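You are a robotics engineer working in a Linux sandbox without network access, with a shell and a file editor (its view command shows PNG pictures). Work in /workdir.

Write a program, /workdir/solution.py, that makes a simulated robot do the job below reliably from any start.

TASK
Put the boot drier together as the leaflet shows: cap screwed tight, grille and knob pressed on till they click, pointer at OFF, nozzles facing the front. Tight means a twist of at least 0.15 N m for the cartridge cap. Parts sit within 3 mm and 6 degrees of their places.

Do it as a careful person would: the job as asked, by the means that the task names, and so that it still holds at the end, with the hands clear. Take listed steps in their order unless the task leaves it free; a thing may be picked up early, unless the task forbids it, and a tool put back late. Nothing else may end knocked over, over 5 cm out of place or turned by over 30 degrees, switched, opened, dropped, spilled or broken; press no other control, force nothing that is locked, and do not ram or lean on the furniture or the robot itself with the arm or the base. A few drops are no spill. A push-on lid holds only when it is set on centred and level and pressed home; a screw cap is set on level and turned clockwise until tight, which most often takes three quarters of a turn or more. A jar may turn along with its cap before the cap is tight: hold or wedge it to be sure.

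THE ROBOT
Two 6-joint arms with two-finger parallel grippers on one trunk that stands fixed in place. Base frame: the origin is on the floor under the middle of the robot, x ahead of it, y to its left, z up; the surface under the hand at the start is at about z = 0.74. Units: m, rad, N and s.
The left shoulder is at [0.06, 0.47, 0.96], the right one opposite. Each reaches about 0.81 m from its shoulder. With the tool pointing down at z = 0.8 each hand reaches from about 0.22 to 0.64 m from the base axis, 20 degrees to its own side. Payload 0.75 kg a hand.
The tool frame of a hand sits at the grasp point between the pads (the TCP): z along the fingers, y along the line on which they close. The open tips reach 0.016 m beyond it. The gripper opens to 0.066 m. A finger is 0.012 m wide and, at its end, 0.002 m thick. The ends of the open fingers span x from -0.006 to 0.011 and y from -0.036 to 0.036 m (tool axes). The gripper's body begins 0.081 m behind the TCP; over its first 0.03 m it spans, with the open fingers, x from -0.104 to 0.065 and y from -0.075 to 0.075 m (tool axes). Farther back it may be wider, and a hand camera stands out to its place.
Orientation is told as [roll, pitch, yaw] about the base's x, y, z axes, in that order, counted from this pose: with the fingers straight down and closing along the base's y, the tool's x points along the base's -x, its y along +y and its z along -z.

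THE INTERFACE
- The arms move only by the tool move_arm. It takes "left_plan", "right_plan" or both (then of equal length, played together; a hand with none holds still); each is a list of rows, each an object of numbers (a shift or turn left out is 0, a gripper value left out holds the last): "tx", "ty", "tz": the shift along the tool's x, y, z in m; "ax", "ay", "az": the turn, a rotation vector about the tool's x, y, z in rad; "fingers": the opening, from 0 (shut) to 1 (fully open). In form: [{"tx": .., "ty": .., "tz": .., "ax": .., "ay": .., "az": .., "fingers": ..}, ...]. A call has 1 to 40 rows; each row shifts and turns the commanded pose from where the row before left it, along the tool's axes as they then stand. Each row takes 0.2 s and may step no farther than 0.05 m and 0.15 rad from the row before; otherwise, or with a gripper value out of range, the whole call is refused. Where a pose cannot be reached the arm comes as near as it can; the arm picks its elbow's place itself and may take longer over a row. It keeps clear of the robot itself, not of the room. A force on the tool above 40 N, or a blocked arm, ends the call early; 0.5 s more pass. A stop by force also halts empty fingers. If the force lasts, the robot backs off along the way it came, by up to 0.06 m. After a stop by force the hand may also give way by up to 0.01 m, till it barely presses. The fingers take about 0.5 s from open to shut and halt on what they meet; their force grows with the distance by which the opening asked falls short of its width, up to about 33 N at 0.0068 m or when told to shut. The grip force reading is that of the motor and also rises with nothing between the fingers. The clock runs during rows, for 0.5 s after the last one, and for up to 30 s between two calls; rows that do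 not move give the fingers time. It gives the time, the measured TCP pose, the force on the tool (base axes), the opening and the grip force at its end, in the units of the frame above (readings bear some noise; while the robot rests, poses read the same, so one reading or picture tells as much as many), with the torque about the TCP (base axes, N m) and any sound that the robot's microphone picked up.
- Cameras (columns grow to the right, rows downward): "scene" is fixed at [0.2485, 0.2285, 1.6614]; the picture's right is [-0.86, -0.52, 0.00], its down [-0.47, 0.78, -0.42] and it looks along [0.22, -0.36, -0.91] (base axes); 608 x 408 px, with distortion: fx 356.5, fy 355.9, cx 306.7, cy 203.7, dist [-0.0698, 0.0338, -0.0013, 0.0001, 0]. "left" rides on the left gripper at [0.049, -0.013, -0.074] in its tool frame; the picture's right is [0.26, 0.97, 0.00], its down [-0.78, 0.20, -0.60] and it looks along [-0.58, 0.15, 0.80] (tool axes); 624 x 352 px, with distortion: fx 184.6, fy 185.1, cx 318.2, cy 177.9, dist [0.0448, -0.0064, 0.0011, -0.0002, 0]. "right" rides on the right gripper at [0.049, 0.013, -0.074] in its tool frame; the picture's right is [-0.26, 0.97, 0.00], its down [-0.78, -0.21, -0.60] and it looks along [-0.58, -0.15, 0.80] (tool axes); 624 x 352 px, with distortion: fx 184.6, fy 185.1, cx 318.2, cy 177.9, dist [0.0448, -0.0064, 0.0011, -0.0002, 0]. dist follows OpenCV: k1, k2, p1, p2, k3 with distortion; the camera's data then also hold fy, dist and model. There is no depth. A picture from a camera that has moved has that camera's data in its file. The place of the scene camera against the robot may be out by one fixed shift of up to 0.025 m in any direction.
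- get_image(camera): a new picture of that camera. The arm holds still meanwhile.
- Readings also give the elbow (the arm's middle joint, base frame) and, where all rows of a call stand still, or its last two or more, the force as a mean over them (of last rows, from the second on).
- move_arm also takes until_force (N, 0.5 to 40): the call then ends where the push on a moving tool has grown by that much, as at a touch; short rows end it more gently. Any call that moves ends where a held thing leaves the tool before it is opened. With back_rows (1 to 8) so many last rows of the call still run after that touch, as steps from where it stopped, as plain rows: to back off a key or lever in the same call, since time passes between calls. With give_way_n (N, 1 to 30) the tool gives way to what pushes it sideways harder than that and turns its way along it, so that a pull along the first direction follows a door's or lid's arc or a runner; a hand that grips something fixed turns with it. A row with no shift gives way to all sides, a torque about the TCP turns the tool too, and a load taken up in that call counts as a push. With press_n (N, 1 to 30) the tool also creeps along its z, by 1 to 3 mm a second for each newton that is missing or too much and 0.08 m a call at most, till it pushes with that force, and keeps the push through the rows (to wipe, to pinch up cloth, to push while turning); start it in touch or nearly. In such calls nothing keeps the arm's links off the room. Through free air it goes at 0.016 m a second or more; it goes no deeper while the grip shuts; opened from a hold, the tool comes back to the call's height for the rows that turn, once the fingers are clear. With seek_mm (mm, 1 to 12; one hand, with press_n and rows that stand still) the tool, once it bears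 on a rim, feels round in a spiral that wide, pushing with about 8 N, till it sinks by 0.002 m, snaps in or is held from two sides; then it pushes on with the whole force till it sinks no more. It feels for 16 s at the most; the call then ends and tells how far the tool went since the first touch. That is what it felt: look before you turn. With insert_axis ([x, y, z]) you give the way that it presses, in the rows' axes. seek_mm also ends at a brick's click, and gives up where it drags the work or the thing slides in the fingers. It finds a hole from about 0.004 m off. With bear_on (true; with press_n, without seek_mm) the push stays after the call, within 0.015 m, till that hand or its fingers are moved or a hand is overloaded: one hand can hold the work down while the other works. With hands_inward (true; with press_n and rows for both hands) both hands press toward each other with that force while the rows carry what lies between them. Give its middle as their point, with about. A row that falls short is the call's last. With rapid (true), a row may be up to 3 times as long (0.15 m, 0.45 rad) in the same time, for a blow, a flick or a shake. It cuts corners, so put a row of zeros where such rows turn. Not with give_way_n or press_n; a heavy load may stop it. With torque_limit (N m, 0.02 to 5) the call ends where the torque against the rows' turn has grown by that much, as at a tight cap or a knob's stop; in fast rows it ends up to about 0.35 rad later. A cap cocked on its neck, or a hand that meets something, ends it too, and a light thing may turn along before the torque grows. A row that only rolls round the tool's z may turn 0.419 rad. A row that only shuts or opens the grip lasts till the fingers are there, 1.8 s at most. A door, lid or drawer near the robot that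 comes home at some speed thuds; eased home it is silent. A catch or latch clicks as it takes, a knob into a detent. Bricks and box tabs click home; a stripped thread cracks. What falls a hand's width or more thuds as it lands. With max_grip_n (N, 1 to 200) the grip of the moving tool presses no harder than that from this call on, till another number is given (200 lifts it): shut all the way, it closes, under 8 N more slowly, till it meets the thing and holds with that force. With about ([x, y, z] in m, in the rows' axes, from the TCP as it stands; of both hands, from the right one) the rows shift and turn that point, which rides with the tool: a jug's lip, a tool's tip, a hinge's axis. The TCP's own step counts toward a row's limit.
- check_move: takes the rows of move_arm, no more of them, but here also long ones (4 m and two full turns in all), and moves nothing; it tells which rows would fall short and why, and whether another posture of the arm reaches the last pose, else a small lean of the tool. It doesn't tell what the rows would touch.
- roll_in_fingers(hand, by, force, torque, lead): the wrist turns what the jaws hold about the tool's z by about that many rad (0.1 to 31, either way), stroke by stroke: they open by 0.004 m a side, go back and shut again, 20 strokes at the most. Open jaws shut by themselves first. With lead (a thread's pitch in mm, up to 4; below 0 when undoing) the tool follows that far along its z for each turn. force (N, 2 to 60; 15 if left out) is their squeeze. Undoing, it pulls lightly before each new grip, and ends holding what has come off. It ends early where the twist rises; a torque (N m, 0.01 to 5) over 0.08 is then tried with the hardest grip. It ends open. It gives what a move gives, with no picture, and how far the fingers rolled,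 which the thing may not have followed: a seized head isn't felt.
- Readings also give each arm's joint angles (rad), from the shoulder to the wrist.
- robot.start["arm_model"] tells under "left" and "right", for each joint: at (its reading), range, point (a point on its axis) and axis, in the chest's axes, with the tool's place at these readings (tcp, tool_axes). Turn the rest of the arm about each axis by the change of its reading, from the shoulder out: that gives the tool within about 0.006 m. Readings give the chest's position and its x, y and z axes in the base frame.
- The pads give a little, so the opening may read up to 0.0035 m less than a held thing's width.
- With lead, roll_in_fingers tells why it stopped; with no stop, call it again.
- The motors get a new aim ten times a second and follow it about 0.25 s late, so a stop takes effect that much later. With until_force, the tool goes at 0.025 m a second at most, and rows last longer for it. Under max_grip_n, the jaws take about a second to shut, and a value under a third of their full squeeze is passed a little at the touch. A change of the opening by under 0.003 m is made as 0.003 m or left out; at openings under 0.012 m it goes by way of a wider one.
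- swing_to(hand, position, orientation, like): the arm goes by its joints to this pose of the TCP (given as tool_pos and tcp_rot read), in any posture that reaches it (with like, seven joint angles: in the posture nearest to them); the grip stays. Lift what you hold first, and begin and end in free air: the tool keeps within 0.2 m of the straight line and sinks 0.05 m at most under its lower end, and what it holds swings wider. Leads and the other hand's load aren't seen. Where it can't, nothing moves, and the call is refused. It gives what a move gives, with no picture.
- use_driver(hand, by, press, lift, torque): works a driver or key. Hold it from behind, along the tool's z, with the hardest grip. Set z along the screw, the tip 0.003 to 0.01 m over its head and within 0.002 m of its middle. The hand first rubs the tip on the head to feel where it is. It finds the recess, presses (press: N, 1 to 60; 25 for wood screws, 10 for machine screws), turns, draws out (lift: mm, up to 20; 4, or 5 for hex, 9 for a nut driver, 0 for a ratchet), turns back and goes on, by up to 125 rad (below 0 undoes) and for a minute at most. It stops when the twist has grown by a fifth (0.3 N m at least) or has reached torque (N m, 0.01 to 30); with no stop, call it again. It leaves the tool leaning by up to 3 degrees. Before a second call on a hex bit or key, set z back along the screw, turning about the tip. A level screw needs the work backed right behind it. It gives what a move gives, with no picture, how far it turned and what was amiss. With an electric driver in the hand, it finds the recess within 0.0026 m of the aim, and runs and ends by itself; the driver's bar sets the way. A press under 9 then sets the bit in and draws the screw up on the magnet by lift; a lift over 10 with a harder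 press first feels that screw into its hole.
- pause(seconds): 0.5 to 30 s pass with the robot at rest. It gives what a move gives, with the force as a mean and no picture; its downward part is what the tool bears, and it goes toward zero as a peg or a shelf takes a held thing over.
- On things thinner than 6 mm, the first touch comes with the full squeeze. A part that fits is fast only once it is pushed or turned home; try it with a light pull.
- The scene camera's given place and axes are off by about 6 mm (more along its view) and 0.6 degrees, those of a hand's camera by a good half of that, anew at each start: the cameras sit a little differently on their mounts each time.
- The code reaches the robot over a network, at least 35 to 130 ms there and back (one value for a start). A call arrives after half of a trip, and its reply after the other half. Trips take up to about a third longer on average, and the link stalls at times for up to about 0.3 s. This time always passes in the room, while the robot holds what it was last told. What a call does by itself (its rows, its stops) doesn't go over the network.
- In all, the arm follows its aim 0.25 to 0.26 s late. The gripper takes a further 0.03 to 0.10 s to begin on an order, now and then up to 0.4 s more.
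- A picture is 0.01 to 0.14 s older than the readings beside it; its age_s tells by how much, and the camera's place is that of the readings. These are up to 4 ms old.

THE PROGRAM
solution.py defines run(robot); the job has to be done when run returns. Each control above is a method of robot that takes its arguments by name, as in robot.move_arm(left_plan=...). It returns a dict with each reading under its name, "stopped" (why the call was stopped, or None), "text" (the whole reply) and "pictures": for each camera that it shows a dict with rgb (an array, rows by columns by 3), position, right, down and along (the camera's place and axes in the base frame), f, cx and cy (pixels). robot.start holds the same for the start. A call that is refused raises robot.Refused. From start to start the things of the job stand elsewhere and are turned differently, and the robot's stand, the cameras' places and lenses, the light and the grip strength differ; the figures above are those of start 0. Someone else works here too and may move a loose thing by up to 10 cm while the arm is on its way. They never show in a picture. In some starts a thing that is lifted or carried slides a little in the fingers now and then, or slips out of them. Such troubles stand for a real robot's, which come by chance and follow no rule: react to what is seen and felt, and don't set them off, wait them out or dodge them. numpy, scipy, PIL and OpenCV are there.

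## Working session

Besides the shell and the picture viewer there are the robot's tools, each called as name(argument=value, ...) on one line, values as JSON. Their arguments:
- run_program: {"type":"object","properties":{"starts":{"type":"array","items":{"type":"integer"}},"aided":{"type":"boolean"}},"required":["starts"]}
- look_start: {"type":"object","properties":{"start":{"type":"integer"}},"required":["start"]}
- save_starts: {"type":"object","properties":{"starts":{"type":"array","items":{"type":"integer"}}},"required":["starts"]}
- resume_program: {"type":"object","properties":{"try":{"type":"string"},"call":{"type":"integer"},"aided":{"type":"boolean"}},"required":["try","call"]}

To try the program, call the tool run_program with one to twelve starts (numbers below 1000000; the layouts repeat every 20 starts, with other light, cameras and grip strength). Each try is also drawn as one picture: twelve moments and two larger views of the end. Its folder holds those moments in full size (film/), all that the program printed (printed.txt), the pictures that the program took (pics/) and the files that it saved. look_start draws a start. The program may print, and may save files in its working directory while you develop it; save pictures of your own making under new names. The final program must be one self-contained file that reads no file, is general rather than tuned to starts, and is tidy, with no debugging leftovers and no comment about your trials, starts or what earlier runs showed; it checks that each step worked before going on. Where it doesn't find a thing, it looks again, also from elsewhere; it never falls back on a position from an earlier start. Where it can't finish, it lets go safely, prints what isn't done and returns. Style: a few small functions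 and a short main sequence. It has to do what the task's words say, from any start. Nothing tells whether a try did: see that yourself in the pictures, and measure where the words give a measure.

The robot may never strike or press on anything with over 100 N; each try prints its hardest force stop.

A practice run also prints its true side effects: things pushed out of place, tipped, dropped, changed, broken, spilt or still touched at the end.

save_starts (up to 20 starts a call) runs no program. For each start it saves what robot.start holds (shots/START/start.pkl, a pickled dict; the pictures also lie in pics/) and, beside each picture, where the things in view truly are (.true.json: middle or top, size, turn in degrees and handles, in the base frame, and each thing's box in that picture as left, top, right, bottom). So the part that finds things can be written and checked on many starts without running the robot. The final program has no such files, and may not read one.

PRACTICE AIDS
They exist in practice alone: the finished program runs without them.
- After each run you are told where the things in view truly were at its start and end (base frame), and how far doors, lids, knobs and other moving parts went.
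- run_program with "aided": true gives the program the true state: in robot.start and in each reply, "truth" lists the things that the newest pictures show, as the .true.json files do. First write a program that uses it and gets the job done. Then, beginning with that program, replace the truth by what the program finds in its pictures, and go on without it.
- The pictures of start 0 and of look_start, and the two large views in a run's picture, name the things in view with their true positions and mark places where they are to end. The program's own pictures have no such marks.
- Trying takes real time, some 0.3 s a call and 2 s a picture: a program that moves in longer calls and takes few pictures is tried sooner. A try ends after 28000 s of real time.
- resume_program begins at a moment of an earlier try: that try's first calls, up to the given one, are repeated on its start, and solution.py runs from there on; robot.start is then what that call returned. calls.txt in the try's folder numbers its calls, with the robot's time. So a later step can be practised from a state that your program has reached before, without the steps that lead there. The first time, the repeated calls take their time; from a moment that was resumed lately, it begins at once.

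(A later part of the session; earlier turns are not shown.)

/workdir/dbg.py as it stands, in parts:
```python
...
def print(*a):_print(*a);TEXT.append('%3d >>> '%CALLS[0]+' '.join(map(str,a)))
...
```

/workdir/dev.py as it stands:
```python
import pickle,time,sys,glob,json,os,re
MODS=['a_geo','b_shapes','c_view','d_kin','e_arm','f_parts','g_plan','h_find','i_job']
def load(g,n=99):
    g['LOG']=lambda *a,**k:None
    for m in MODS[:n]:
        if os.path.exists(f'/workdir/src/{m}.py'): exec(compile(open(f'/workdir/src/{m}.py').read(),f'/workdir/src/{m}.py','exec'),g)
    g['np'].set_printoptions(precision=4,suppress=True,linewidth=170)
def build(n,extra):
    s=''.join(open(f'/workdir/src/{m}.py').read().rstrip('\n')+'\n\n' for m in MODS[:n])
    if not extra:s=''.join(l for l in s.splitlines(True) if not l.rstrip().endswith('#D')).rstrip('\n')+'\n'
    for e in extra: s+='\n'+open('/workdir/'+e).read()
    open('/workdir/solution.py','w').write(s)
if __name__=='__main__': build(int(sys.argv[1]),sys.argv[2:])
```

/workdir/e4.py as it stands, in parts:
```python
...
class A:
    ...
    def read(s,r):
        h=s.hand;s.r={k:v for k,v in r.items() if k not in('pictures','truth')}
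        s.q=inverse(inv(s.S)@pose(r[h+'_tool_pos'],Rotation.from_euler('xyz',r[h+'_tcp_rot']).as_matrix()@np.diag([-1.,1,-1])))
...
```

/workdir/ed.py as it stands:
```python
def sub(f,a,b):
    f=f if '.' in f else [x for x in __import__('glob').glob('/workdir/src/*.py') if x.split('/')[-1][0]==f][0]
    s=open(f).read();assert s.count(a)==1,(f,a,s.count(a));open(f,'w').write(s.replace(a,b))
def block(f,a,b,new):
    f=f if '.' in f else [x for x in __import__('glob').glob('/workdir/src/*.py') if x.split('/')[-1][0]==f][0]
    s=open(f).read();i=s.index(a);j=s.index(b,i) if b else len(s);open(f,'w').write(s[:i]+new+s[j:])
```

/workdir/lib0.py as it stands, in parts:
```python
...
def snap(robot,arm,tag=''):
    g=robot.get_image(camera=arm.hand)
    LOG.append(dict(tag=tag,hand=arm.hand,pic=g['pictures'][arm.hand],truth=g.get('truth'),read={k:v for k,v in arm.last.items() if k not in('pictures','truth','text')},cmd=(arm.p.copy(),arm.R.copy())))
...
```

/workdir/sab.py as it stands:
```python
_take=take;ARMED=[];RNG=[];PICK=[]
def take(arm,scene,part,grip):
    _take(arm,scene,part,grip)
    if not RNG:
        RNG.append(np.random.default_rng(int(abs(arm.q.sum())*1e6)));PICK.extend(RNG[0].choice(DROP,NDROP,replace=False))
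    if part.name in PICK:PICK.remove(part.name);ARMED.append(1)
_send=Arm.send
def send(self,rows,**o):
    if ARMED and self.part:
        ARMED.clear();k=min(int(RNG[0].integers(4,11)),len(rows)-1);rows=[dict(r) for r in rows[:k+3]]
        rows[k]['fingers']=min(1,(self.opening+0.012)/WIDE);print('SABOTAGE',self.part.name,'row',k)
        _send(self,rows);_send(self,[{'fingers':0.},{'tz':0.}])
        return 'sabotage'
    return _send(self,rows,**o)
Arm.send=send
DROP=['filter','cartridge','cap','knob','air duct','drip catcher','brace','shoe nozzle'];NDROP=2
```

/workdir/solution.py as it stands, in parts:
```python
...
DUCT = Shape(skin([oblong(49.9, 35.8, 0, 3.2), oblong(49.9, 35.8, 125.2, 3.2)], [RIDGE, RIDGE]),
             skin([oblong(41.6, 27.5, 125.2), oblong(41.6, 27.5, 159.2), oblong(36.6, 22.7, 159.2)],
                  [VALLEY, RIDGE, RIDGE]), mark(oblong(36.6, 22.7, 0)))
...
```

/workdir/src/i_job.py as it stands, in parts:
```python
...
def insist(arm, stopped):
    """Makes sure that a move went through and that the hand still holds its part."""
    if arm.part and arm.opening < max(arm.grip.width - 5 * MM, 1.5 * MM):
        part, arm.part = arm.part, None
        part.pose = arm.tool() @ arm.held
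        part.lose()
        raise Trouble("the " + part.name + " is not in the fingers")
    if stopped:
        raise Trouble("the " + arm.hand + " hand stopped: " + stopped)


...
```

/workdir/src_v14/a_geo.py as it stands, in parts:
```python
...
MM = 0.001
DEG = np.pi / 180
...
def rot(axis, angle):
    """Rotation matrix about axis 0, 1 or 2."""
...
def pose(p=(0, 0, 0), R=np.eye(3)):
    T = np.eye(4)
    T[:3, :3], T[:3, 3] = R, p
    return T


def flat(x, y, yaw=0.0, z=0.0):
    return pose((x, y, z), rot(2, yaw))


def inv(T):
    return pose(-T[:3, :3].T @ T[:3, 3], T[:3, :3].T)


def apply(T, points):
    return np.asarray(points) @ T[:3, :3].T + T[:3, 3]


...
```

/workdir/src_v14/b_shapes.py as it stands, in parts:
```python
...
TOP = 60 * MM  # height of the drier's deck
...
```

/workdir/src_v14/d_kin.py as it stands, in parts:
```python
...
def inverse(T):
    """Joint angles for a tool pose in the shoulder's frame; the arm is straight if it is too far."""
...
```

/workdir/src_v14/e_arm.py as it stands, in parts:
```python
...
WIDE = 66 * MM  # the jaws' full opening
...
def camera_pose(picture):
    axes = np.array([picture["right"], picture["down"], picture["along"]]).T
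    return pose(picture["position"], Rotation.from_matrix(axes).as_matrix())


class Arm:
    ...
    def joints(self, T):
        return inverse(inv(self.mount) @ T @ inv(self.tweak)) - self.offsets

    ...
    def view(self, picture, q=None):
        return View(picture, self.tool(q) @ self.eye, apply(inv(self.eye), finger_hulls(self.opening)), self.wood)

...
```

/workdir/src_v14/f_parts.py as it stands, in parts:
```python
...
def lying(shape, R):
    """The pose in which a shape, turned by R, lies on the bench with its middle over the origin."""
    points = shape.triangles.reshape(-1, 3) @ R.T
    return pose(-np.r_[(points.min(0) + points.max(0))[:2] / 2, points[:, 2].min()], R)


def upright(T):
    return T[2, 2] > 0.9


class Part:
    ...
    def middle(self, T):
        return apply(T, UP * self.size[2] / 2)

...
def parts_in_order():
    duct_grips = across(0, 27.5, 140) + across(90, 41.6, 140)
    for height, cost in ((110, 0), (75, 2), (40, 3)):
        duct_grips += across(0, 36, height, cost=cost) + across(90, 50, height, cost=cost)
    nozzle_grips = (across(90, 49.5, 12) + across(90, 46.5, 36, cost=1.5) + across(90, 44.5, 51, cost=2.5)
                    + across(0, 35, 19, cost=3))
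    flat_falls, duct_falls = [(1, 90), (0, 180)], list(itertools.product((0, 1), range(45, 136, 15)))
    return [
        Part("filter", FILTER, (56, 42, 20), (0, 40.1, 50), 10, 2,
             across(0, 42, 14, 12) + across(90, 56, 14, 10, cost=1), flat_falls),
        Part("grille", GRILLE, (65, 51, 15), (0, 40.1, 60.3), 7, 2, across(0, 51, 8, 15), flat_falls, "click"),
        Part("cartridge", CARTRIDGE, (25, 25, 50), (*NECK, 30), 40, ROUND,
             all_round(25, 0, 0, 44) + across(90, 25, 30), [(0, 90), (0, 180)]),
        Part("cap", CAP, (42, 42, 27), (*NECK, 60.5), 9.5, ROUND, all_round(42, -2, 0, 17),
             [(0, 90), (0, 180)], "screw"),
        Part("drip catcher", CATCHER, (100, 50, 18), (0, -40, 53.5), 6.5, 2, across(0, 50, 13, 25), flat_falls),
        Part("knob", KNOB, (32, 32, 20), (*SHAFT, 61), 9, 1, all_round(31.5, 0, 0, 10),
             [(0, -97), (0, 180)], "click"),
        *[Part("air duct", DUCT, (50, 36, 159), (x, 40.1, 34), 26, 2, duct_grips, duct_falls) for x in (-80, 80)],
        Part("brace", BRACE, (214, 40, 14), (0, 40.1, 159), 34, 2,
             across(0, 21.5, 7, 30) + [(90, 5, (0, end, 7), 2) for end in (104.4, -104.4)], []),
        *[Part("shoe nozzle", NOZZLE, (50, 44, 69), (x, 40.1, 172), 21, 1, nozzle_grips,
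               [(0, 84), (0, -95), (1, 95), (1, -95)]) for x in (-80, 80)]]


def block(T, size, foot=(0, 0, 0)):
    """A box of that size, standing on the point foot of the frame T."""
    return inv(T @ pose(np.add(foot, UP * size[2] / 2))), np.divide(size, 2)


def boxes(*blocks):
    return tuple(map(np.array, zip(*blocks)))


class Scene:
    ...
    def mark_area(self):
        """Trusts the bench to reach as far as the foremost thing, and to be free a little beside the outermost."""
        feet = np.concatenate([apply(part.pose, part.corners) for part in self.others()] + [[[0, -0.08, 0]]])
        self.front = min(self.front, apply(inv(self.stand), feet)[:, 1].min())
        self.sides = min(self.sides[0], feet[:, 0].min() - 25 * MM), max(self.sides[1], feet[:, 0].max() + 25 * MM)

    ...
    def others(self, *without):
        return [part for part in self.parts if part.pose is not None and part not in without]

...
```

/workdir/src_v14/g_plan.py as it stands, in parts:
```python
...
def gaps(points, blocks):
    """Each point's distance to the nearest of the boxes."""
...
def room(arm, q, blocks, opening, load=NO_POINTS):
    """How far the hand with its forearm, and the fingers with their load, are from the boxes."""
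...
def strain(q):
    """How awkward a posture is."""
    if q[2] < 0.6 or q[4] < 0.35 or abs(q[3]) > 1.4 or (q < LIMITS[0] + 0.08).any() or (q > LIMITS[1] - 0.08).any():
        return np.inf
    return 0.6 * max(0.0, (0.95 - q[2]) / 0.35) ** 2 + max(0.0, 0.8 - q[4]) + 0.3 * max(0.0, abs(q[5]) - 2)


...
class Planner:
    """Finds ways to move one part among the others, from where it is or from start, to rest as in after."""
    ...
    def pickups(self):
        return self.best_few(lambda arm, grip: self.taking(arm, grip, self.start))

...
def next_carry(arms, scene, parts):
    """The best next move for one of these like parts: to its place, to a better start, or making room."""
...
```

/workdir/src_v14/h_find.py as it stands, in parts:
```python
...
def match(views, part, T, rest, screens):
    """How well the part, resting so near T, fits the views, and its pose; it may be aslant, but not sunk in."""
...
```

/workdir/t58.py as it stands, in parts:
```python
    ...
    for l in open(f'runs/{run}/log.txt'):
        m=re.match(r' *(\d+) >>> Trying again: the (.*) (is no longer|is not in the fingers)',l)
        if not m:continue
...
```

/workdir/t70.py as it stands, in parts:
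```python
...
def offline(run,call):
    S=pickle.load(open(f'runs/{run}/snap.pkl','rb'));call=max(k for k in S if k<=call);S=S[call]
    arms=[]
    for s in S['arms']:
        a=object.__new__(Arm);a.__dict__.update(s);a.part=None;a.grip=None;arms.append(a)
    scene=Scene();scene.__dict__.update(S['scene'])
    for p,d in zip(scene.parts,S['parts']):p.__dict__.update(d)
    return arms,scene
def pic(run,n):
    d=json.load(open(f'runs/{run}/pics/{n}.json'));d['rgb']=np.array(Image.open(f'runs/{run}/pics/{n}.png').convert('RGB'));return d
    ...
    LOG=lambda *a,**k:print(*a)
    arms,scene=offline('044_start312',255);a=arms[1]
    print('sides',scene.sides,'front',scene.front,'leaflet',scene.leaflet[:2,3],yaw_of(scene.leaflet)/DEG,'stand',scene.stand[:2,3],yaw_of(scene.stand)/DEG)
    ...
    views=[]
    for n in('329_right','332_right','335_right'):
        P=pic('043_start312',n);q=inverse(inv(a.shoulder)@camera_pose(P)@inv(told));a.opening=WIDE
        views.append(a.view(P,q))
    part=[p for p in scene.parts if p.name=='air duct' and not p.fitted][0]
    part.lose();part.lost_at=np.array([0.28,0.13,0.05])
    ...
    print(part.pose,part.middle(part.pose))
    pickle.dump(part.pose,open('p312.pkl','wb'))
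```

```bash
cd /workdir && cat > t71.py <<'EOF'
from t70 import *
import t70
arms,scene=offline('044_start312',255);a=arms[1]
told=pose([0.049,0.013,-0.074],a.eye[:3,:3])
def ground(n,uvs):
    P=pic('043_start312',n);q=inverse(inv(a.shoulder)@camera_pose(P)@inv(told));a.opening=WIDE
    v=a.view(P,q);K=np.array([[P['f'],0,P['cx']],[0,P['fy'],P['cy']],[0,0,1]])
    for uv in uvs:
        r=cv2.undistortPoints(np.array([[uv]],float),K,np.array(P['dist']))[0,0];d=v.camera[:3,:3]@np.r_[r,1]
        print(n,uv,(v.camera[:3,3]-d*v.camera[2,3]/d[2])*1000)
ground('332_right',[(222,76),(160,5),(293,109)])
ground('329_right',[(933-624,505-352),(963-624,457-352)])
part=[p for p in scene.parts if p.name=='air duct' and not p.fitted][0]
part.pose=pickle.load(open('p312.pkl','rb'))
def report(tag):
    t=time.time()
    for rest in part.rests:
        if abs(rest[2,2]-round(part.pose[2,2]))<0.15 or abs(rest[2,2]-1)<0.15:
            P=Planner(arms,scene,part,after=rest);pk=P.pickups()
            best=[]
            for g in P.grips:
                q=a.joints(part.pose@g.pose);best.append((min(np.array(room(a,q,P.blocks,g.open))*1000-[5,-3]),np.array(room(a,q,P.blocks,g.open))*1000,strain(q),g.desc))
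            best=[b for b in best if b[2]<np.inf];best.sort(key=lambda b:-b[0])
            print(tag,rest[:3,2].round(2),len(P.grips),len(pk),best[:1])
report('as is')
scene.sides=(-0.33,0.5);report('wider')
EOF
python3 t71.py
```

```text
332_right (222, 76) [347.4437 274.3119   0.    ]
332_right (160, 5) [444.8831 289.5951   0.    ]
332_right (293, 109) [253.5568 194.9458   0.    ]
329_right (309, 153) [336.7328 275.8931   0.    ]
329_right (339, 105) [254.281  193.5112   0.    ]
as is [0. 0. 1.] 58 0 [(np.float64(-18.384364179835615), array([-13.3844, -10.8828]), 0.0, 'angle 90 w 50 h 40 aside 0 ahead 0 lean -60 open 66')]
as is [ 0. -1.  0.] 186 0 [(np.float64(-5.737987918289413), array([ 3.4941, -8.738 ]), np.float64(0.01761321327261992), 'angle 270 w 50 h 40 aside 0 ahead 0 lean 120 open 66')]
as is [1. 0. 0.] 186 0 [(np.float64(-5.737987918289413), array([ 3.4941, -8.738 ]), np.float64(0.01761321327261992), 'angle 270 w 50 h 40 aside 0 ahead 0 lean 120 open 66')]
wider [0. 0. 1.] 58 0 [(np.float64(-18.384364179835615), array([-13.3844,  -8.5269]), 0.0, 'angle 90 w 50 h 40 aside 0 ahead 0 lean -60 open 66')]
wider [ 0. -1.  0.] 186 2 [(np.float64(1.299123003251486), array([6.2991, 7.9196]), 0.0, 'angle 270 w 50 h 40 aside 0 ahead 0 lean 110 open 66')]
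wider [1. 0. 0.] 186 2 [(np.float64(1.299123003251486), array([6.2991, 7.9196]), 0.0, 'angle 270 w 50 h 40 aside 0 ahead 0 lean 110 open 66')]
```

```bash
cd /workdir && for d in runs/0[23]*_start* runs/04*_start*; do f=$d/printed.txt; [ -f $f ] || continue; s=$(grep -c SABOTAGE $f); dr=$(grep "not in the fingers" $f | sed 's/Trying again: the //; s/ is not in the fingers//' | tr '\n' ','); st=$(grep "^Stopped" $f | cut -c10-70); if [ -n "$dr$st" ]; then echo "${d#runs/} sab=$s [$dr] $st"; fi; done; ls -d runs/03[0-9]_* runs/04*| wc -l
```

```text
025_start120 sab=0 [drip catcher,] the drip catcher is not to be found
025_start127 sab=0 [air duct,] 
028_start141 sab=0 [] there is no way to get the filter to its place
029_start144 sab=3 [filter,grille,cap,] the cap is not to be found
029_start145 sab=2 [cartridge,knob,] the knob is not to be found
029_start148 sab=1 [cartridge,] 
029_start149 sab=2 [filter,cap,] the cap could not be fitted
029_start150 sab=3 [filter,grille,cartridge,] the cap is not to be found
029_start151 sab=3 [drip catcher,air duct,air duct,] the air duct is not to be found
029_start153 sab=3 [cartridge,shoe nozzle,cap,] the cap could not be fitted
029_start161 sab=1 [grille,] the grille could not be fitted
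030_start152 sab=1 [cartridge,] there is no way to get the cartridge to its place
030_start154 sab=2 [cartridge,shoe nozzle,] 
030_start156 sab=1 [air duct,] there is no way to get the air duct to its place
030_start157 sab=2 [cartridge,air duct,] there is no way to get the air duct to its place
030_start159 sab=0 [] there is no way to get the cartridge to its place
030_start160 sab=1 [cartridge,] there is no way to get the cartridge to its place
031_start166 sab=0 [air duct,] the air duct is not to be found
032_start182 sab=2 [grille,knob,] there is no way to get the knob to its place
032_start183 sab=2 [filter,air duct,] 
032_start184 sab=2 [grille,air duct,] there is no way to get the air duct to its place
032_start185 sab=2 [filter,knob,] 
032_start186 sab=1 [grille,] there is no way to get the filter to its place
032_start187 sab=2 [grille,knob,] 
032_start188 sab=2 [grille,knob,] there is no way to get the drip catcher to its place
032_start189 sab=1 [filter,] there is no way to get the filter to its place
033_start190 sab=2 [filter,cap,] 
033_start191 sab=2 [knob,brace,brace,] 
033_start192 sab=2 [drip catcher,air duct,] 
033_start193 sab=2 [cartridge,drip catcher,air duct,shoe nozzle,] there is no way to get the shoe nozzle to its place
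033_start194 sab=1 [drip catcher,] there is no way to get the drip catcher to its place
033_start195 sab=1 [cap,] the cap is not to be found
033_start196 sab=2 [cartridge,knob,] 
033_start197 sab=2 [drip catcher,brace,] 
035_start218 sab=0 [shoe nozzle,] 
036_start231 sab=0 [air duct,] 
037_start238 sab=0 [shoe nozzle,] 
038_start260 sab=0 [brace,] 
038_start262 sab=0 [] the knob could not be fitted
042_start302 sab=0 [drip catcher,] 
042_start303 sab=0 [air duct,] 
043_start311 sab=0 [air duct,] 
043_start312 sab=0 [air duct,] there is no way to get the air duct to its place
043_start318 sab=0 [air duct,] 
116
```

```bash
cd /workdir && nproc && free -g | head -2 && ls runs/*/snap.pkl | tail -45 | tr '\n' ' ' && cat > t72.py <<'EOF'
# planner's share of recoverable duct landings
from t70 import *
import t70,sys
from multiprocessing import Pool
G=t70.__dict__
def cases():
    seen={};out=[]
    for f in sorted(glob.glob('runs/0[34]*/snap.pkl'),reverse=True):
        run=f.split('/')[1];n=int(run.split('start')[1])%20
        if n in seen or 'SABOT' in open(f'runs/{run}/printed.txt').read():continue
        L=[int(l[:3]) for l in open(f'runs/{run}/log.txt') if re.match(r' *\d+ air duct (left|right) angle',l)]
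        if len(L)>=2:seen[n]=1;out+=[(run,L[0]),(run,L[-1])]
    return out
def landing(arms,scene,rng):
    ducts=[p for p in scene.parts if p.name=='air duct' and not p.fitted];part=ducts[rng.integers(len(ducts))]
    here,leaning=np.eye(4),pose(R=rot(0,-20*DEG))
    bl=boxes(block(scene.stand,(3,1,0.07),(0,-0.5,0)),block(flat(0.84,0.275)@leaning,(1,0.1,0.305),(0,0.05,0)),
        block(scene.leaflet@leaning,(0.42,0.1,0.305),(0,0.05,0)),block(scene.drier,(0.27,0.16,TOP)),
        block(here,(2,0.25,0.02),(1.36,-0.06,0)),block(here,(2,3,0.03),(-1.36,0,0)),*[block(p.pose,p.size) for p in scene.others(part)])
    for _ in range(500):
        R=rot(rng.integers(2),90*DEG);T=flat(0,0,rng.uniform(0,2*np.pi))@lying(part.shape,R)
        mid=part.pose[:3,3]*[1,1,0]+T[:3,2]*0.1+np.r_[rng.normal(0,0.025,2),0]
        T=pose(mid*[1,1,0])@T
        if gaps(apply(T,part.corners),bl).min()>0.002:
            part.pose=T;return ducts
def one(job):
    run,call,seed=job;arms,scene=offline(run,call);ducts=landing(arms,scene,np.random.default_rng(seed))
    if not ducts:return None
    part=[p for p in ducts if not upright(p.pose)][0];T0=part.pose;t=time.process_time();steps=[]
    for k in range(5):
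        c=next_carry(arms,scene,[part])
        if not c.arm:scene.mark_area();c=next_carry(arms,scene,[part])
        if not c.arm:break
        steps.append(c.part.name[:5]+':'+c.grip.desc.split(' h ')[1].split()[0]);c.part.pose=c.goal
        if upright(part.pose):break
    return job,upright(part.pose),(part.middle(T0)[:2]*1000).round(),round(np.arctan2(T0[1,2],T0[0,2])/DEG),round(T0[2,3]*1000),steps,round(time.process_time()-t)
if __name__=='__main__':
    jobs=[(r,c,i*7+k) for i,(r,c) in enumerate(cases()) for k in range(2)]
    with Pool(int(sys.argv[2])) as P:R=[r for r in P.imap(one,jobs) if r]
    pickle.dump(R,open(sys.argv[1],'wb'));print(sum(r[1] for r in R),'of',len(R))
    for r in R:
        if not r[1]:print(*r)
EOF
OMP_NUM_THREADS=1 OPENBLAS_NUM_THREADS=1 timeout 570 python3 t72.py r72a.pkl $(nproc)
```

```text
2
               total        used        free      shared  buff/cache   available
Mem:               3           0           3           0           0           3
runs/034_start209/snap.pkl runs/035_start210/snap.pkl runs/035_start211/snap.pkl runs/035_start212/snap.pkl runs/035_start213/snap.pkl runs/035_start214/snap.pkl runs/035_start215/snap.pkl runs/035_start216/snap.pkl runs/035_start217/snap.pkl runs/035_start218/snap.pkl runs/035_start219/snap.pkl runs/036_start215/snap.pkl runs/036_start220/snap.pkl runs/036_start223/snap.pkl runs/036_start231/snap.pkl runs/037_start235/snap.pkl runs/037_start237/snap.pkl runs/037_start238/snap.pkl runs/037_start239/snap.pkl runs/037_start241/snap.pkl runs/037_start242/snap.pkl runs/037_start244/snap.pkl runs/037_start247/snap.pkl runs/037_start249/snap.pkl runs/037_start253/snap.pkl runs/039_start262/snap.pkl runs/040_start262/snap.pkl runs/040_start270/snap.pkl runs/040_start271/snap.pkl runs/040_start272/snap.pkl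 runs/040_start273/snap.pkl runs/040_start274/snap.pkl runs/040_start275/snap.pkl runs/040_start276/snap.pkl runs/040_start277/snap.pkl runs/040_start278/snap.pkl runs/041_start237/snap.pkl runs/041_start253/snap.pkl runs/041_start273/snap.pkl runs/041_start279/snap.pkl runs/041_start280/snap.pkl runs/041_start283/snap.pkl runs/041_start293/snap.pkl runs/041_start297/snap.pkl runs/044_start312/snap.pkl 
```

```bash
cd /workdir && pkill -f t72.py; python3 - <<'EOF'
s=open('t72.py').read()
s=s[:s.index("if __name__")]+'''if __name__=='__main__':
    jobs=[(r,c,i*7+k) for k in range(2) for i,(r,c) in enumerate(cases())];R=[];print(len(jobs),'jobs',flush=True)
    with Pool(int(sys.argv[2])) as P:
        for r in P.imap_unordered(one,jobs):
            if r:R.append(r);print(*r,flush=True)
    pickle.dump(R,open(sys.argv[1],'wb'));print(sum(r[1] for r in R),'of',len(R))
'''
open('t72.py','w').write(s)
EOF
OMP_NUM_THREADS=1 OPENBLAS_NUM_THREADS=1 timeout 3000 python3 t72.py r72a.pkl 2 > r72a.txt 2>&1; cat r72a.txt
```

```text
Still running in the background as job /tmp/bash_jobs.1000/2dfa78bf45a6 (pid 4940).
```

```bash
cd /workdir && tail -1 r72a.txt; python3 -c "
import pickle,numpy as np
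R=pickle.load(open('r72a.pkl','rb'))
print('cpu',np.percentile([r[-1] for r in R],[50,90,100]))
for r in R:
    if not r[1]:print(*r)
from collections import Counter
print(Counter(len(r[5]) for r in R if r[1]))
"
```

```text
64 of 80
cpu [10.  31.1 72. ]
('044_start312', 229, 0) False [-50. 111.] -1 25 [] 2
('041_start293', 266, 35) False [-267.  364.] 59 25 [] 1
('040_start274', 228, 126) False [-296.  281.] 101 18 [] 1
('040_start271', 279, 140) False [ 42. 132.] -17 25 [] 2
('040_start270', 250, 161) False [123. 142.] 179 25 ['shoe :36'] 29
('037_start247', 273, 203) False [-223.  150.] 168 18 ['shoe :36'] 9
('034_start206', 256, 259) False [ 36. 128.] -167 25 [] 1
('041_start293', 238, 29) False [272. 289.] 92 18 [] 2
('041_start293', 266, 36) False [-277.  300.] 99 25 [] 1
('040_start278', 256, 92) False [-261.  321.] 91 18 [] 1
('040_start270', 222, 155) False [-26. 113.] -3 18 [] 2
('037_start249', 292, 190) False [138. 154.] 23 25 ['shoe :12'] 9
('037_start247', 273, 204) False [-31. 123.] 4 25 [] 1
('037_start244', 236, 211) False [-106.  159.] -2 25 ['shoe :12'] 8
('037_start241', 342, 232) False [224. 237.] 98 18 [] 1
('037_start249', 265, 183) False [164. 150.] 179 18 ['shoe :12', 'air d:110'] 72
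Counter({1: 38, 2: 24, 3: 2})
```

```bash
cd /workdir && python3 - <<'EOF'
from ed import *
sub('f','for height, cost in ((110, 0), (75, 2), (40, 3)):','for height, cost in ((110, 0), (75, 2), (40, 3), (14, 4)):')
EOF
cat > t73.py <<'EOF'
from t72 import *
import t72
def real(d):
    arms,scene=offline('044_start312',255);part=[p for p in scene.parts if p.name=='air duct' and not p.fitted][0]
    part.pose=pose((0,d*MM,0))@pickle.load(open('p312.pkl','rb'));steps=[]
    for k in range(5):
        c=next_carry(arms,scene,[part])
        if not c.arm:scene.mark_area();c=next_carry(arms,scene,[part])
        if not c.arm:break
        steps.append((c.grip.desc,round(c.cost,1)));c.part.pose=c.goal
        if upright(part.pose):break
    return d,upright(part.pose),steps
if __name__=='__main__':
    with Pool(2) as P:
        for r in P.imap(real,[0,3,6]):print(*r,flush=True)
        for r in P.imap(one,[r[0] for r in pickle.load(open('r72a.pkl','rb')) if not r[1]]):print(*r,flush=True)
EOF
OMP_NUM_THREADS=1 OPENBLAS_NUM_THREADS=1 timeout 560 python3 t73.py
```

```text
0 True [('angle 90 w 50 h 14 aside 0 ahead 0 lean -90 open 66', np.float64(11.9)), ('angle 90 w 50 h 110 aside 0 ahead 0 lean -60 open 66', np.float64(3.0))]
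3 False []
6 False []
('044_start312', 229, 0) False [-50. 111.] -1 25 [] 3
('041_start293', 266, 35) False [-267.  364.] 59 25 [] 2
('040_start274', 228, 126) False [-296.  281.] 101 18 [] 2
('040_start271', 279, 140) False [ 42. 132.] -17 25 [] 2
('040_start270', 250, 161) True [123. 142.] 179 25 ['air d:14', 'air d:110'] 19
('037_start247', 273, 203) False [-223.  150.] 168 18 ['shoe :36'] 9
('034_start206', 256, 259) False [ 36. 128.] -167 25 [] 2
('041_start293', 238, 29) False [272. 289.] 92 18 [] 12
('041_start293', 266, 36) True [-277.  300.] 99 25 ['air d:14', 'air d:110'] 21
('040_start278', 256, 92) True [-261.  321.] 91 18 ['air d:14', 'air d:75'] 20
('040_start270', 222, 155) False [-26. 113.] -3 18 [] 2
('037_start249', 292, 190) False [138. 154.] 23 25 ['shoe :12'] 9
('037_start247', 273, 204) False [-31. 123.] 4 25 [] 2
('037_start244', 236, 211) True [-106.  159.] -2 25 ['air d:14', 'air d:110'] 28
('037_start241', 342, 232) True [224. 237.] 98 18 ['air d:14', 'air d:40'] 7
('037_start249', 265, 183) True [164. 150.] 179 18 ['air d:14', 'air d:110'] 26
```

```bash
cd /workdir && ls x*.py | tr '\n' ' '; f=$(ls -t x*.py | grep -v x0 | head -1); echo $f; cat $f; grep -n "DUCT" src/b_shapes.py | head; sed -n '/^DUCT/,+4p' src/b_shapes.py; grep -nE "^ *(229|255|256|257) " runs/044_start312/calls.txt; python3 -c "
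import pickle;print(list(pickle.load(open('runs/044_start312/snap.pkl','rb'))))"
```

```text
x0.py x1.py x2.py x3.py x3.py
def run(robot):
    import pickle
    L,R=arms=[Arm(robot,h) for h in('left','right')];out=[];moves=[]
    def go(a,q):
        a.lead=np.zeros(6);a.way=np.zeros(6)
        aims=[a.aim]+between(a.aim,q,0.035,0.12);before=a.q
        s=a.send(rows_through([forward(x) for x in aims+aims[-1:]]));a.aim=q
        moves.append((a.hand,q,a.q,before,s))
    rng=np.random.default_rng(1)
    for a in arms:go(a,resting(a))
    for a in arms:
        for k in range(20):
            while True:
                T=flat(0.4,0,-90*DEG)@flat(rng.uniform(-0.3,0.1)*a.side,rng.uniform(-0.17,0.12),rng.uniform(-3,3),rng.uniform(0.22,0.3))@pose(R=rot(1,rng.uniform(-.4,.4))@DOWN)
                q=a.joints(T)
                if strain(q)<1:break
            go(a,q)
            if k%4==3:go(a,resting(a))
    pickle.dump(moves,open('moves.pkl','wb'))
    Tr=pose((0.36,-0.03,0.27),np.array([[0,0,1.],[1,0,0],[0,1,0]]).T)
    print(R.joints(Tr))
    go(R,R.joints(pose((0.36,-0.2,0.3),DOWN)));go(R,R.joints(raised(pose((0,-0.06,0))@Tr,0)));go(R,R.joints(Tr))
    go(L,L.joints(pose((0.36,0.2,0.31),DOWN)))
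    q=L.joints(pose((0.37,0.095,0.245),DOWN))
    for roll in np.arange(-165,166,30)*DEG:
        q=q.copy();q[5]=roll;go(L,q)
        pic=R.picture();out.append((pic,L.tool(),R.tool()@R.eye,L.opening,L.q))
    pickle.dump(out,open('fing.pkl','wb'))
127:DUCT = Shape(skin([oblong(49.9, 35.8, 0, 3.2), oblong(49.9, 35.8, 125.2, 3.2)], [RIDGE, RIDGE]),
DUCT = Shape(skin([oblong(49.9, 35.8, 0, 3.2), oblong(49.9, 35.8, 125.2, 3.2)], [RIDGE, RIDGE]),
             skin([oblong(41.6, 27.5, 125.2), oblong(41.6, 27.5, 159.2), oblong(36.6, 22.7, 159.2)],
                  [VALLEY, RIDGE, RIDGE]), mark(oblong(36.6, 22.7, 0)))
BRACE = Shape(brace_ring(80), brace_ring(-80), skin([oblong(110, 21.5, 0), oblong(110, 21.5, 13.5)], [RIDGE, RIDGE]))
NOZZLE = Shape(skin([oblong(49.5, 34.8, 0, 2.3), oblong(49.5, 34.8, 22.5, 2.3)], [RIDGE, NEVER]),
229:229 480.7 s get_image
255:255 529.1 s get_image
256:256 534.5 s move_arm
257:257 535.6 s move_arm
[32, 56, 83, 109, 158, 185, 229, 255, 283, 304, 329, 352]
```

```bash
cd /workdir && cat > sab2.py <<'EOF'
DROP=['air duct'];NDROP=1
_righting=righting;FORCED=[]
def righting(arms,scene,part):
    if part.shape is DUCT and not FORCED:
        FORCED.append(1);allg=part.grips;part.grips=[g for g in allg if g[2][2]==14]
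        c=_righting(arms,scene,part);part.grips=allg;print('FORCED',c.arm and c.grip.desc)
        if c.arm:return c
    return _righting(arms,scene,part)
EOF
python3 dev.py 9 dbg.py sab.py sab2.py && python3 -c "import ast;ast.parse(open('solution.py').read())"
```

```text
(no output)
```

run_program(starts=[312,301,306,315])

```text
start 312: the program ran to its end; ended at 1282 s after 407 calls; force stops 0; side effects: none; picture: runs/045_start312/film.png
truly, at the start (base frame, m): boot drier base middle [0.365, 0.065, 0.775], turned -90.0 degrees; pleated air filter middle [0.213, 0.252, 0.75], turned -95.0 degrees; scent cartridge middle [0.226, 0.184, 0.765], turned 123.0 degrees; drip catcher middle [0.319, -0.168, 0.749], turned -99.0 degrees; air duct middle [0.488, 0.191, 0.819], turned 68.0 degrees; shoe nozzle middle [0.485, 0.285, 0.774], turned -122.0 degrees; air duct middle [0.501, -0.229, 0.819], turned -115.0 degrees; shoe nozzle middle [0.435, -0.133, 0.774], turned -61.0 degrees; duct brace middle [0.218, 0.03, 0.747], turned -88.0 degrees; filter grille middle [0.324, 0.322, 0.747], turned -168.0 degrees; cartridge cap middle [0.375, 0.248, 0.753], turned -76.0 degrees; timer knob middle [0.226, -0.154, 0.75], turned -156.0 degrees; suede brush middle [0.318, -0.315, 0.749], turned -90.0 degrees; spare laces middle [0.395, -0.315, 0.748], turned -90.0 degrees; blue lace strap middle [0.365, 0.437, 0.757], turned -90.0 degrees; yellow lace strap middle [0.405, 0.437, 0.757], turned -90.0 degrees
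truly, at the end (base frame, m): boot drier base middle [0.365, 0.066, 0.775], turned -90.0 degrees; pleated air filter middle [0.405, 0.065, 0.799], turned 90.0 degrees; drip catcher middle [0.325, 0.066, 0.802], turned 90.0 degrees; air duct middle [0.558, 0.183, 0.82], turned 6.0 degrees; shoe nozzle middle [0.485, 0.285, 0.774], turned -122.0 degrees; air duct middle [0.304, -0.216, 0.82], turned -91.0 degrees; shoe nozzle middle [0.435, -0.133, 0.774], turned -61.0 degrees; duct brace middle [0.218, 0.03, 0.747], turned -88.0 degrees; filter grille middle [0.405, 0.066, 0.808], turned 90.0 degrees; cartridge cap middle [0.325, 0.162, 0.814], turned 136.0 degrees; timer knob middle [0.321, -0.032, 0.811], turned -91.0 degrees; tongue of the washed left trainer middle [0.362, 0.552, 0.828], turned to -0.0 degrees (shut 0.0, open 50.0); green lace strap middle [0.245, 0.437, 0.757], turned -90.0 degrees; white lace strap middle [0.285, 0.437, 0.757], turned -90.0 degrees; red lace strap middle [0.325, 0.437, 0.757], turned -90.0 degrees; blue lace strap middle [0.365, 0.437, 0.757], turned -90.0 degrees
truly, parts that move: tongue of the washed left trainer turns from 0 (shut) to 50 (open) degrees: -0 at the start, -0 to -0 on the way, -0 at the end; brown box left front ear turns from 90 (shut) to 0 (open) degrees: -0 at the start, -0 to -0 on the way, -0 at the end; brown box wall top turns from 90 (shut) to 0 (open) degrees: -0 at the start, -0 to -0 on the way, -0 at the end; brown box left lid wing turns from 90 (shut) to 0 (open) degrees: 0 at the start, 0 to 0 on the way, 0 at the end; brown box left back ear turns from 90 (shut) to 0 (open) degrees: 0 at the start, 0 to 0 on the way, 0 at the end
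SABOTAGE air duct row 8
Trying again: the air duct is not in the fingers
FORCED angle 270 w 50 h 110 aside 0 ahead 0 lean 0 open 66
Trying again: the air duct is no longer where it was
Stopped: the air duct is not to be found
calls 406 real 3155 s cpu 2009 MB 407
Not done: air duct, air duct, brace, shoe nozzle, shoe nozzle

start 301: the program ran to its end; ended at 864 s after 422 calls; force stops 0; side effects: none; picture: runs/045_start301/film.png
truly, at the start (base frame, m): boot drier base middle [0.37, 0.054, 0.775], turned -89.0 degrees; pleated air filter middle [0.234, 0.344, 0.75], turned 92.0 degrees; drip catcher middle [0.331, -0.175, 0.749], turned 108.0 degrees; air duct middle [0.337, 0.347, 0.819], turned -177.0 degrees; shoe nozzle middle [0.394, 0.246, 0.774], turned 135.0 degrees; air duct middle [0.508, -0.201, 0.819], turned -139.0 degrees; shoe nozzle middle [0.414, -0.163, 0.774], turned -84.0 degrees; duct brace middle [0.237, 0.164, 0.747], turned -87.0 degrees; filter grille middle [0.309, 0.254, 0.747], turned -76.0 degrees; cartridge cap middle [0.446, 0.335, 0.753], turned 159.0 degrees; timer knob middle [0.219, -0.152, 0.75], turned -174.0 degrees; suede brush middle [0.318, -0.315, 0.749], turned -90.0 degrees; spare laces middle [0.395, -0.315, 0.748], turned -90.0 degrees; leaflet middle [0.59, 0.089, 0.88], turned -85.0 degrees; red polish tin middle [0.235, -0.315, 0.748], turned -90.0 degrees; suede eraser middle [0.472, -0.315, 0.748], turned -90.0 degrees
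truly, at the end (base frame, m): boot drier base middle [0.37, 0.055, 0.775], turned -89.0 degrees; pleated air filter middle [0.41, 0.055, 0.799], turned -89.0 degrees; drip catcher middle [0.33, 0.054, 0.802], turned -89.0 degrees; air duct middle [0.408, 0.135, 0.853], turned 91.0 degrees; shoe nozzle middle [0.405, 0.134, 0.947], turned -89.0 degrees; air duct middle [0.411, -0.025, 0.853], turned -89.0 degrees; shoe nozzle middle [0.409, -0.025, 0.947], turned -89.0 degrees; duct brace middle [0.409, 0.055, 0.906], turned 91.0 degrees; filter grille middle [0.41, 0.055, 0.808], turned 91.0 degrees; cartridge cap middle [0.328, 0.151, 0.814], turned 152.0 degrees; timer knob middle [0.327, -0.043, 0.811], turned -88.0 degrees; tongue of the washed left trainer middle [0.362, 0.552, 0.828], turned to -0.0 degrees (shut 0.0, open 50.0); green lace strap middle [0.245, 0.437, 0.757], turned -90.0 degrees; white lace strap middle [0.285, 0.437, 0.757], turned -90.0 degrees; red lace strap middle [0.325, 0.437, 0.757], turned -90.0 degrees; brown box left front ear middle [0.26, -0.417, 0.741], turned to -0.0 degrees (shut 90.0, open 0.0)
truly, parts that move: tongue of the washed left trainer turns from 0 (shut) to 50 (open) degrees: -0 at the start, -0 to -0 on the way, -0 at the end; brown box left front ear turns from 90 (shut) to 0 (open) degrees: -0 at the start, -0 to -0 on the way, -0 at the end; brown box left side turns from 90 (shut) to 0 (open) degrees: 0 at the start, 0 to 0 on the way, 0 at the end; brown box wall top turns from 90 (shut) to 0 (open) degrees: -0 at the start, -0 to -0 on the way, -0 at the end; brown box left back ear turns from 90 (shut) to 0 (open) degrees: 0 at the start, 0 to 0 on the way, 0 at the end; brown box left lid wing turns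 from 90 (shut) to 0 (open) degrees: 0 at the start, 0 to 0 on the way, 0 at the end
SABOTAGE air duct row 4
Trying again: the air duct is not in the fingers
calls 419 real 1142 s cpu 209 MB 310
The boot drier is put together.

start 306: the program ran to its end; ended at 1153 s after 375 calls; force stops 0; side effects: bd duct0 is still touched; picture: runs/045_start306/film.png
truly, at the start (base frame, m): boot drier base middle [0.368, 0.021, 0.775], turned -88.0 degrees; pleated air filter middle [0.214, 0.171, 0.75], turned -77.0 degrees; scent cartridge middle [0.504, 0.062, 0.765], turned 41.0 degrees; drip catcher middle [0.339, -0.225, 0.749], turned -89.0 degrees; air duct middle [0.303, 0.299, 0.819], turned 75.0 degrees; shoe nozzle middle [0.466, 0.21, 0.774], turned 174.0 degrees; air duct middle [0.507, -0.099, 0.819], turned 77.0 degrees; shoe nozzle middle [0.425, -0.199, 0.774], turned 53.0 degrees; duct brace middle [0.214, -0.007, 0.747], turned -95.0 degrees; filter grille middle [0.325, 0.211, 0.747], turned -175.0 degrees; cartridge cap middle [0.379, 0.289, 0.753], turned 11.0 degrees; timer knob middle [0.264, -0.157, 0.75], turned 84.0 degrees; leaflet middle [0.634, 0.015, 0.88], turned -90.0 degrees; yellow lace strap middle [0.405, 0.387, 0.757], turned -90.0 degrees; blue lace strap middle [0.365, 0.387, 0.757], turned -90.0 degrees; red lace strap middle [0.325, 0.387, 0.757], turned -90.0 degrees
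truly, at the end (base frame, m): boot drier base middle [0.368, 0.021, 0.775], turned -88.0 degrees; pleated air filter middle [0.407, 0.022, 0.799], turned 93.0 degrees; drip catcher middle [0.328, 0.02, 0.802], turned -88.0 degrees; air duct middle [0.225, 0.32, 0.766], turned 25.0 degrees; shoe nozzle middle [0.466, 0.21, 0.774], turned 174.0 degrees; air duct middle [0.507, -0.099, 0.819], turned 77.0 degrees; shoe nozzle middle [0.425, -0.199, 0.774], turned 53.0 degrees; duct brace middle [0.214, -0.007, 0.747], turned -95.0 degrees; filter grille middle [0.408, 0.023, 0.808], turned -88.0 degrees; cartridge cap middle [0.324, 0.116, 0.814], turned 14.0 degrees; timer knob middle [0.328, -0.078, 0.811], turned -87.0 degrees; tongue of the washed left trainer middle [0.362, 0.502, 0.828], turned to -0.0 degrees (shut 0.0, open 50.0); green lace strap middle [0.246, 0.388, 0.757], turned -90.0 degrees; white lace strap middle [0.285, 0.388, 0.757], turned -90.0 degrees; red lace strap middle [0.325, 0.387, 0.757], turned -90.0 degrees; blue lace strap middle [0.365, 0.387, 0.757], turned -90.0 degrees
truly, parts that move: tongue of the washed left trainer turns from 0 (shut) to 50 (open) degrees: -0 at the start, -0 to -0 on the way, -0 at the end; brown box left front ear turns from 90 (shut) to 0 (open) degrees: -0 at the start, -0 to -0 on the way, -0 at the end; brown box left back ear turns from 90 (shut) to 0 (open) degrees: 0 at the start, 0 to 0 on the way, 0 at the end
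SABOTAGE air duct row 6
Trying again: the air duct is not in the fingers
Stopped: the air duct is not to be found
calls 374 real 3850 s cpu 2581 MB 379
Not done: air duct, air duct, brace, shoe nozzle, shoe nozzle

start 315: the program ran to its end; ended at 965 s after 443 calls; force stops 0; side effects: none; picture: runs/045_start315/film.png
truly, at the start (base frame, m): boot drier base middle [0.454, -0.07, 0.775], turned -87.0 degrees; pleated air filter middle [0.319, 0.089, 0.75], turned -76.0 degrees; scent cartridge middle [0.575, 0.159, 0.765], turned 96.0 degrees; drip catcher middle [0.518, -0.37, 0.749], turned 0.0 degrees; air duct middle [0.39, 0.196, 0.819], turned 173.0 degrees; shoe nozzle middle [0.495, 0.127, 0.774], turned -88.0 degrees; air duct middle [0.586, -0.191, 0.819], turned -107.0 degrees; shoe nozzle middle [0.538, -0.275, 0.774], turned -42.0 degrees; duct brace middle [0.321, -0.099, 0.747], turned -91.0 degrees; filter grille middle [0.418, 0.12, 0.747], turned -90.0 degrees; cartridge cap middle [0.489, 0.19, 0.753], turned -85.0 degrees; timer knob middle [0.311, -0.305, 0.75], turned -158.0 degrees; green lace strap middle [0.345, 0.287, 0.757], turned -90.0 degrees; white lace strap middle [0.385, 0.287, 0.757], turned -90.0 degrees; red lace strap middle [0.425, 0.287, 0.757], turned -90.0 degrees; blue lace strap middle [0.465, 0.287, 0.757], turned -90.0 degrees
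truly, at the end (base frame, m): boot drier base middle [0.453, -0.068, 0.775], turned -86.0 degrees; pleated air filter middle [0.493, -0.066, 0.799], turned -86.0 degrees; drip catcher middle [0.413, -0.07, 0.802], turned 94.0 degrees; air duct middle [0.488, 0.014, 0.853], turned -86.0 degrees; shoe nozzle middle [0.485, 0.014, 0.947], turned -86.0 degrees; air duct middle [0.498, -0.146, 0.853], turned -86.0 degrees; shoe nozzle middle [0.496, -0.146, 0.947], turned -86.0 degrees; duct brace middle [0.493, -0.066, 0.906], turned 93.0 degrees; filter grille middle [0.493, -0.066, 0.808], turned -86.0 degrees; cartridge cap middle [0.406, 0.026, 0.814], turned -85.0 degrees; timer knob middle [0.415, -0.168, 0.811], turned -85.0 degrees; tongue of the washed left trainer middle [0.462, 0.402, 0.828], turned to -0.0 degrees (shut 0.0, open 50.0); red polish tin middle [0.335, -0.465, 0.748], turned -90.0 degrees; white lace strap middle [0.385, 0.287, 0.757], turned -90.0 degrees; suede brush middle [0.418, -0.465, 0.749], turned -90.0 degrees
truly, parts that move: tongue of the washed left trainer turns from 0 (shut) to 50 (open) degrees: -0 at the start, -0 to -0 on the way, -0 at the end; brown box left back ear turns from 90 (shut) to 0 (open) degrees: 0 at the start, 0 to 0 on the way, 0 at the end; brown box left front ear turns from 90 (shut) to 0 (open) degrees: -0 at the start, -0 to -0 on the way, -0 at the end
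SABOTAGE air duct row 8
Trying again: the air duct is not in the fingers
calls 440 real 1251 s cpu 259 MB 308
The boot drier is put together.
```

```bash
cd /workdir && for r in 045_start312 045_start306; do echo == $r; awk '/SABOTAGE/{f=1} f' runs/$r/log.txt | grep -vE "arrive|settle| at [0-9]|way up" | sed 's/  */ /g' | cut -c1-190 | head -42; done
```

```text
== 045_start312
230 >>> SABOTAGE air duct row 8
232 >>> Trying again: the air duct is not in the fingers
243 find air duct 0.55 [338. 137. 56. 86. 6. 50.] [31 36 30 39 55 37 47 41 38 35 47 46 33 30 37 42 42] #51
252 find air duct 0.54 [337. 137. 55. 87. 5. 50.] [50 31 45 52 53 43 39 39 36 33 45 40 34 30 35 38 38] #52
252 >>> FORCED angle 270 w 50 h 110 aside 0 ahead 0 lean 0 open 66
252 air duct right angle 270 w 50 h 110 aside 0 ahead 0 lean 0 open 66 cost 0.0 to [280. -60. 0. 180.]
256 sight 0.68 278 [ 1. 2.3 1.2 -0. -0. 0.5] #53
258 sight 0.71 310 [ 0.6 0.3 0.3 0.1 -0.1 0. ] #54
260 sight 0.68 352 [-0. -0. 0.1 0. 0. 0.1] #55
262 sight 0.60 416 [ 0.3 0.1 0.1 0.1 -0.1 0.7] #56
264 shut 49.0 of 50.0
267 held 0.55 532 [ 0.6 -0.1 0.3 -0.1 -0.2 -0.2] slid 0.55 531 [ 0.7 -0.1 0.3 -0.1 -0.2 -0.1] #57
269 lower 1.1 [1.6, 2.0, 11.5]
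272 sight 0.69 291 [ 0.3 0.4 0.1 -0. -0. -0.4] #58
272 air duct right angle 90 w 50 h 110 aside 0 ahead 0 lean -40 open 66 cost 1.7 to [280. 120. 0. -90.]
275 sight 0.20 331 [11.4 -1.4 4.8 1.2 -8.2 -5. ] #59
275 >>> Trying again: the air duct is no longer where it was
286 find air duct 0.42 [361. 38. 33. -0. -99. -14.] [33 31 30 26 32 37 41 32 26 29 28 36 41 39 35 25] #60
295 find air duct 0.44 [-332. 76. 34. -94. -18. -30.] [34 32 33 28 35 42 43 26 27 32 25 30 37 37 33 32] #61
304 find air duct 0.44 [-332. 76. 34. -94. -18. -30.] [34 34 33 25 33 42 44 32 29 32 29 31 37 37 33 29] #62
314 find air duct 0.42 [366. 44. 15. 2. 100. -3.] [30 35 32 26 38 42 38 27 35 33 32 27 37 22 30 29] #63
323 find air duct 0.42 [366. 44. 15. 2. 100. -3.] [32 35 33 29 26 42 35 26 37 33 29 27 37 24 30 30] #64
332 find air duct 0.45 [ 365. 25. 18. -3. -100. -3.] [33 29 28 32 28 45 31 26 33 30 29 23 32 27 34 30] #65
341 find air duct 0.42 [232. 182. 72. -5. -70. -71.] [31 28 27 34 29 38 30 31 37 38 29 35 28 36 38 41] #66
351 find air duct 0.41 [379. 46. 22. -0. 99. -12.] [31 32 33 25 32 40 39 35 32 33 28 37 36 38 32 27] #67
360 find air duct 0.41 [364. 44. 18. 2. 100. -3.] [31 31 30 27 36 40 39 34 32 33 25 35 37 40 34 27] #68
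369 find air duct 0.41 [364. 44. 18. 2. 100. -3.] [31 31 30 27 36 40 38 34 26 33 25 31 37 40 35 31] #69
379 find air duct 0.41 [364. 44. 18. 2. 100. -3.] [29 35 38 29 33 40 38 26 37 37 31 28 37 26 32 32] #70
388 find air duct 0.41 [364. 44. 18. 2. 100. -3.] [29 35 30 29 31 40 39 25 37 34 34 27 37 25 32 29] #71
397 find air duct 0.44 [ 365. 26. 17. -3. -100. -4.] [32 29 29 36 26 43 30 27 33 32 29 24 34 28 27 25] #72
406 find air duct 0.43 [ 366. 24. 14. -0. -100. 0.] [27 27 29 34 29 43 29 31 38 32 31 38 29 36 40 41] #73
406 >>> Stopped: the air duct is not to be found
406 Traceback (most recent call last):
 File "solution.py", line 1799, in run
 assemble(arms, scene, name)
 ~~~~~~~~^^^^^^^^^^^^^^^^^^^
 File "solution.py", line 1766, in assemble
 raise Trouble("the " + name + " is not to be found")
<run_path>.Trouble: the air duct is not to be found

== 045_start306
241 >>> SABOTAGE air duct row 6
243 >>> Trying again: the air duct is not in the fingers
254 find air duct 0.51 [186. 154. 53. -81. -35. -47.] [28 25 33 49 44 40 40 51 35 35 40 40 45 45 37 40] #55
263 find air duct 0.46 [193. 153. 24. 98. 19. -3.] [29 26 30 31 42 36 38 34 40 31 32 32 45 45 37 32] #56
272 find air duct 0.47 [203. 151. 41. 92. 31. -24.] [32 29 29 37 41 36 37 37 34 32 32 31 36 46 32 31] #57
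281 find air duct 0.41 [-331. 108. 33. -9. -97. -21.] [29 26 29 33 38 37 40 36 34 40 35 36 39 34 32 30] #58
291 find air duct 0.40 [-328. 61. 25. -9. -99. -9.] [27 24 29 33 35 39 35 34 34 30 35 36 39 36 32 30] #59
300 find air duct 0.36 [-340. 67. 17. -8. -100. 4.] [26 28 30 29 33 36 32 34 32 30 28 33 33 32 26 28] #60
309 find air duct 0.40 [-312. -127. 26. -92. -39. -0.] [28 26 29 32 36 39 37 37 34 27 34 38 40 32 37 24] #61
319 find air duct 0.56 [-308. -134. 44. -91. -34. 25.] [28 27 47 34 44 42 40 39 37 33 46 56 49 47 44 41] #62
328 find air duct 0.47 [205. 158. 39. 94. 18. -28.] [28 25 31 34 38 40 40 30 36 32 34 35 39 47 39 32] #63
337 find air duct 0.41 [159. 146. 54. 82. 27. 51.] [30 29 30 40 39 40 35 38 35 33 32 34 39 36 33 37] #64
346 find air duct 0.40 [-56. 43. 74. 100. -1. -1.] [28 29 30 35 38 39 38 34 33 28 36 35 33 36 33 31] #65
356 find air duct 0.45 [-352. 14. 35. 0. 99. -10.] [28 26 30 35 37 39 44 37 33 28 34 35 34 36 33 30] #66
365 find air duct 0.40 [-342. 67. 19. -3. -100. 3.] [27 26 29 32 33 40 37 35 30 29 33 33 35 34 28 30] #67
374 find air duct 0.41 [-341. 98. 19. -9. -99. -5.] [24 23 25 33 35 40 38 38 32 25 29 37 38 32 29 26] #68
374 >>> Stopped: the air duct is not to be found
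374 Traceback (most recent call last):
 File "solution.py", line 1799, in run
 assemble(arms, scene, name)
 ~~~~~~~~^^^^^^^^^^^^^^^^^^^
 File "solution.py", line 1766, in assemble
 raise Trouble("the " + name + " is not to be found")
<run_path>.Trouble: the air duct is not to be found
```

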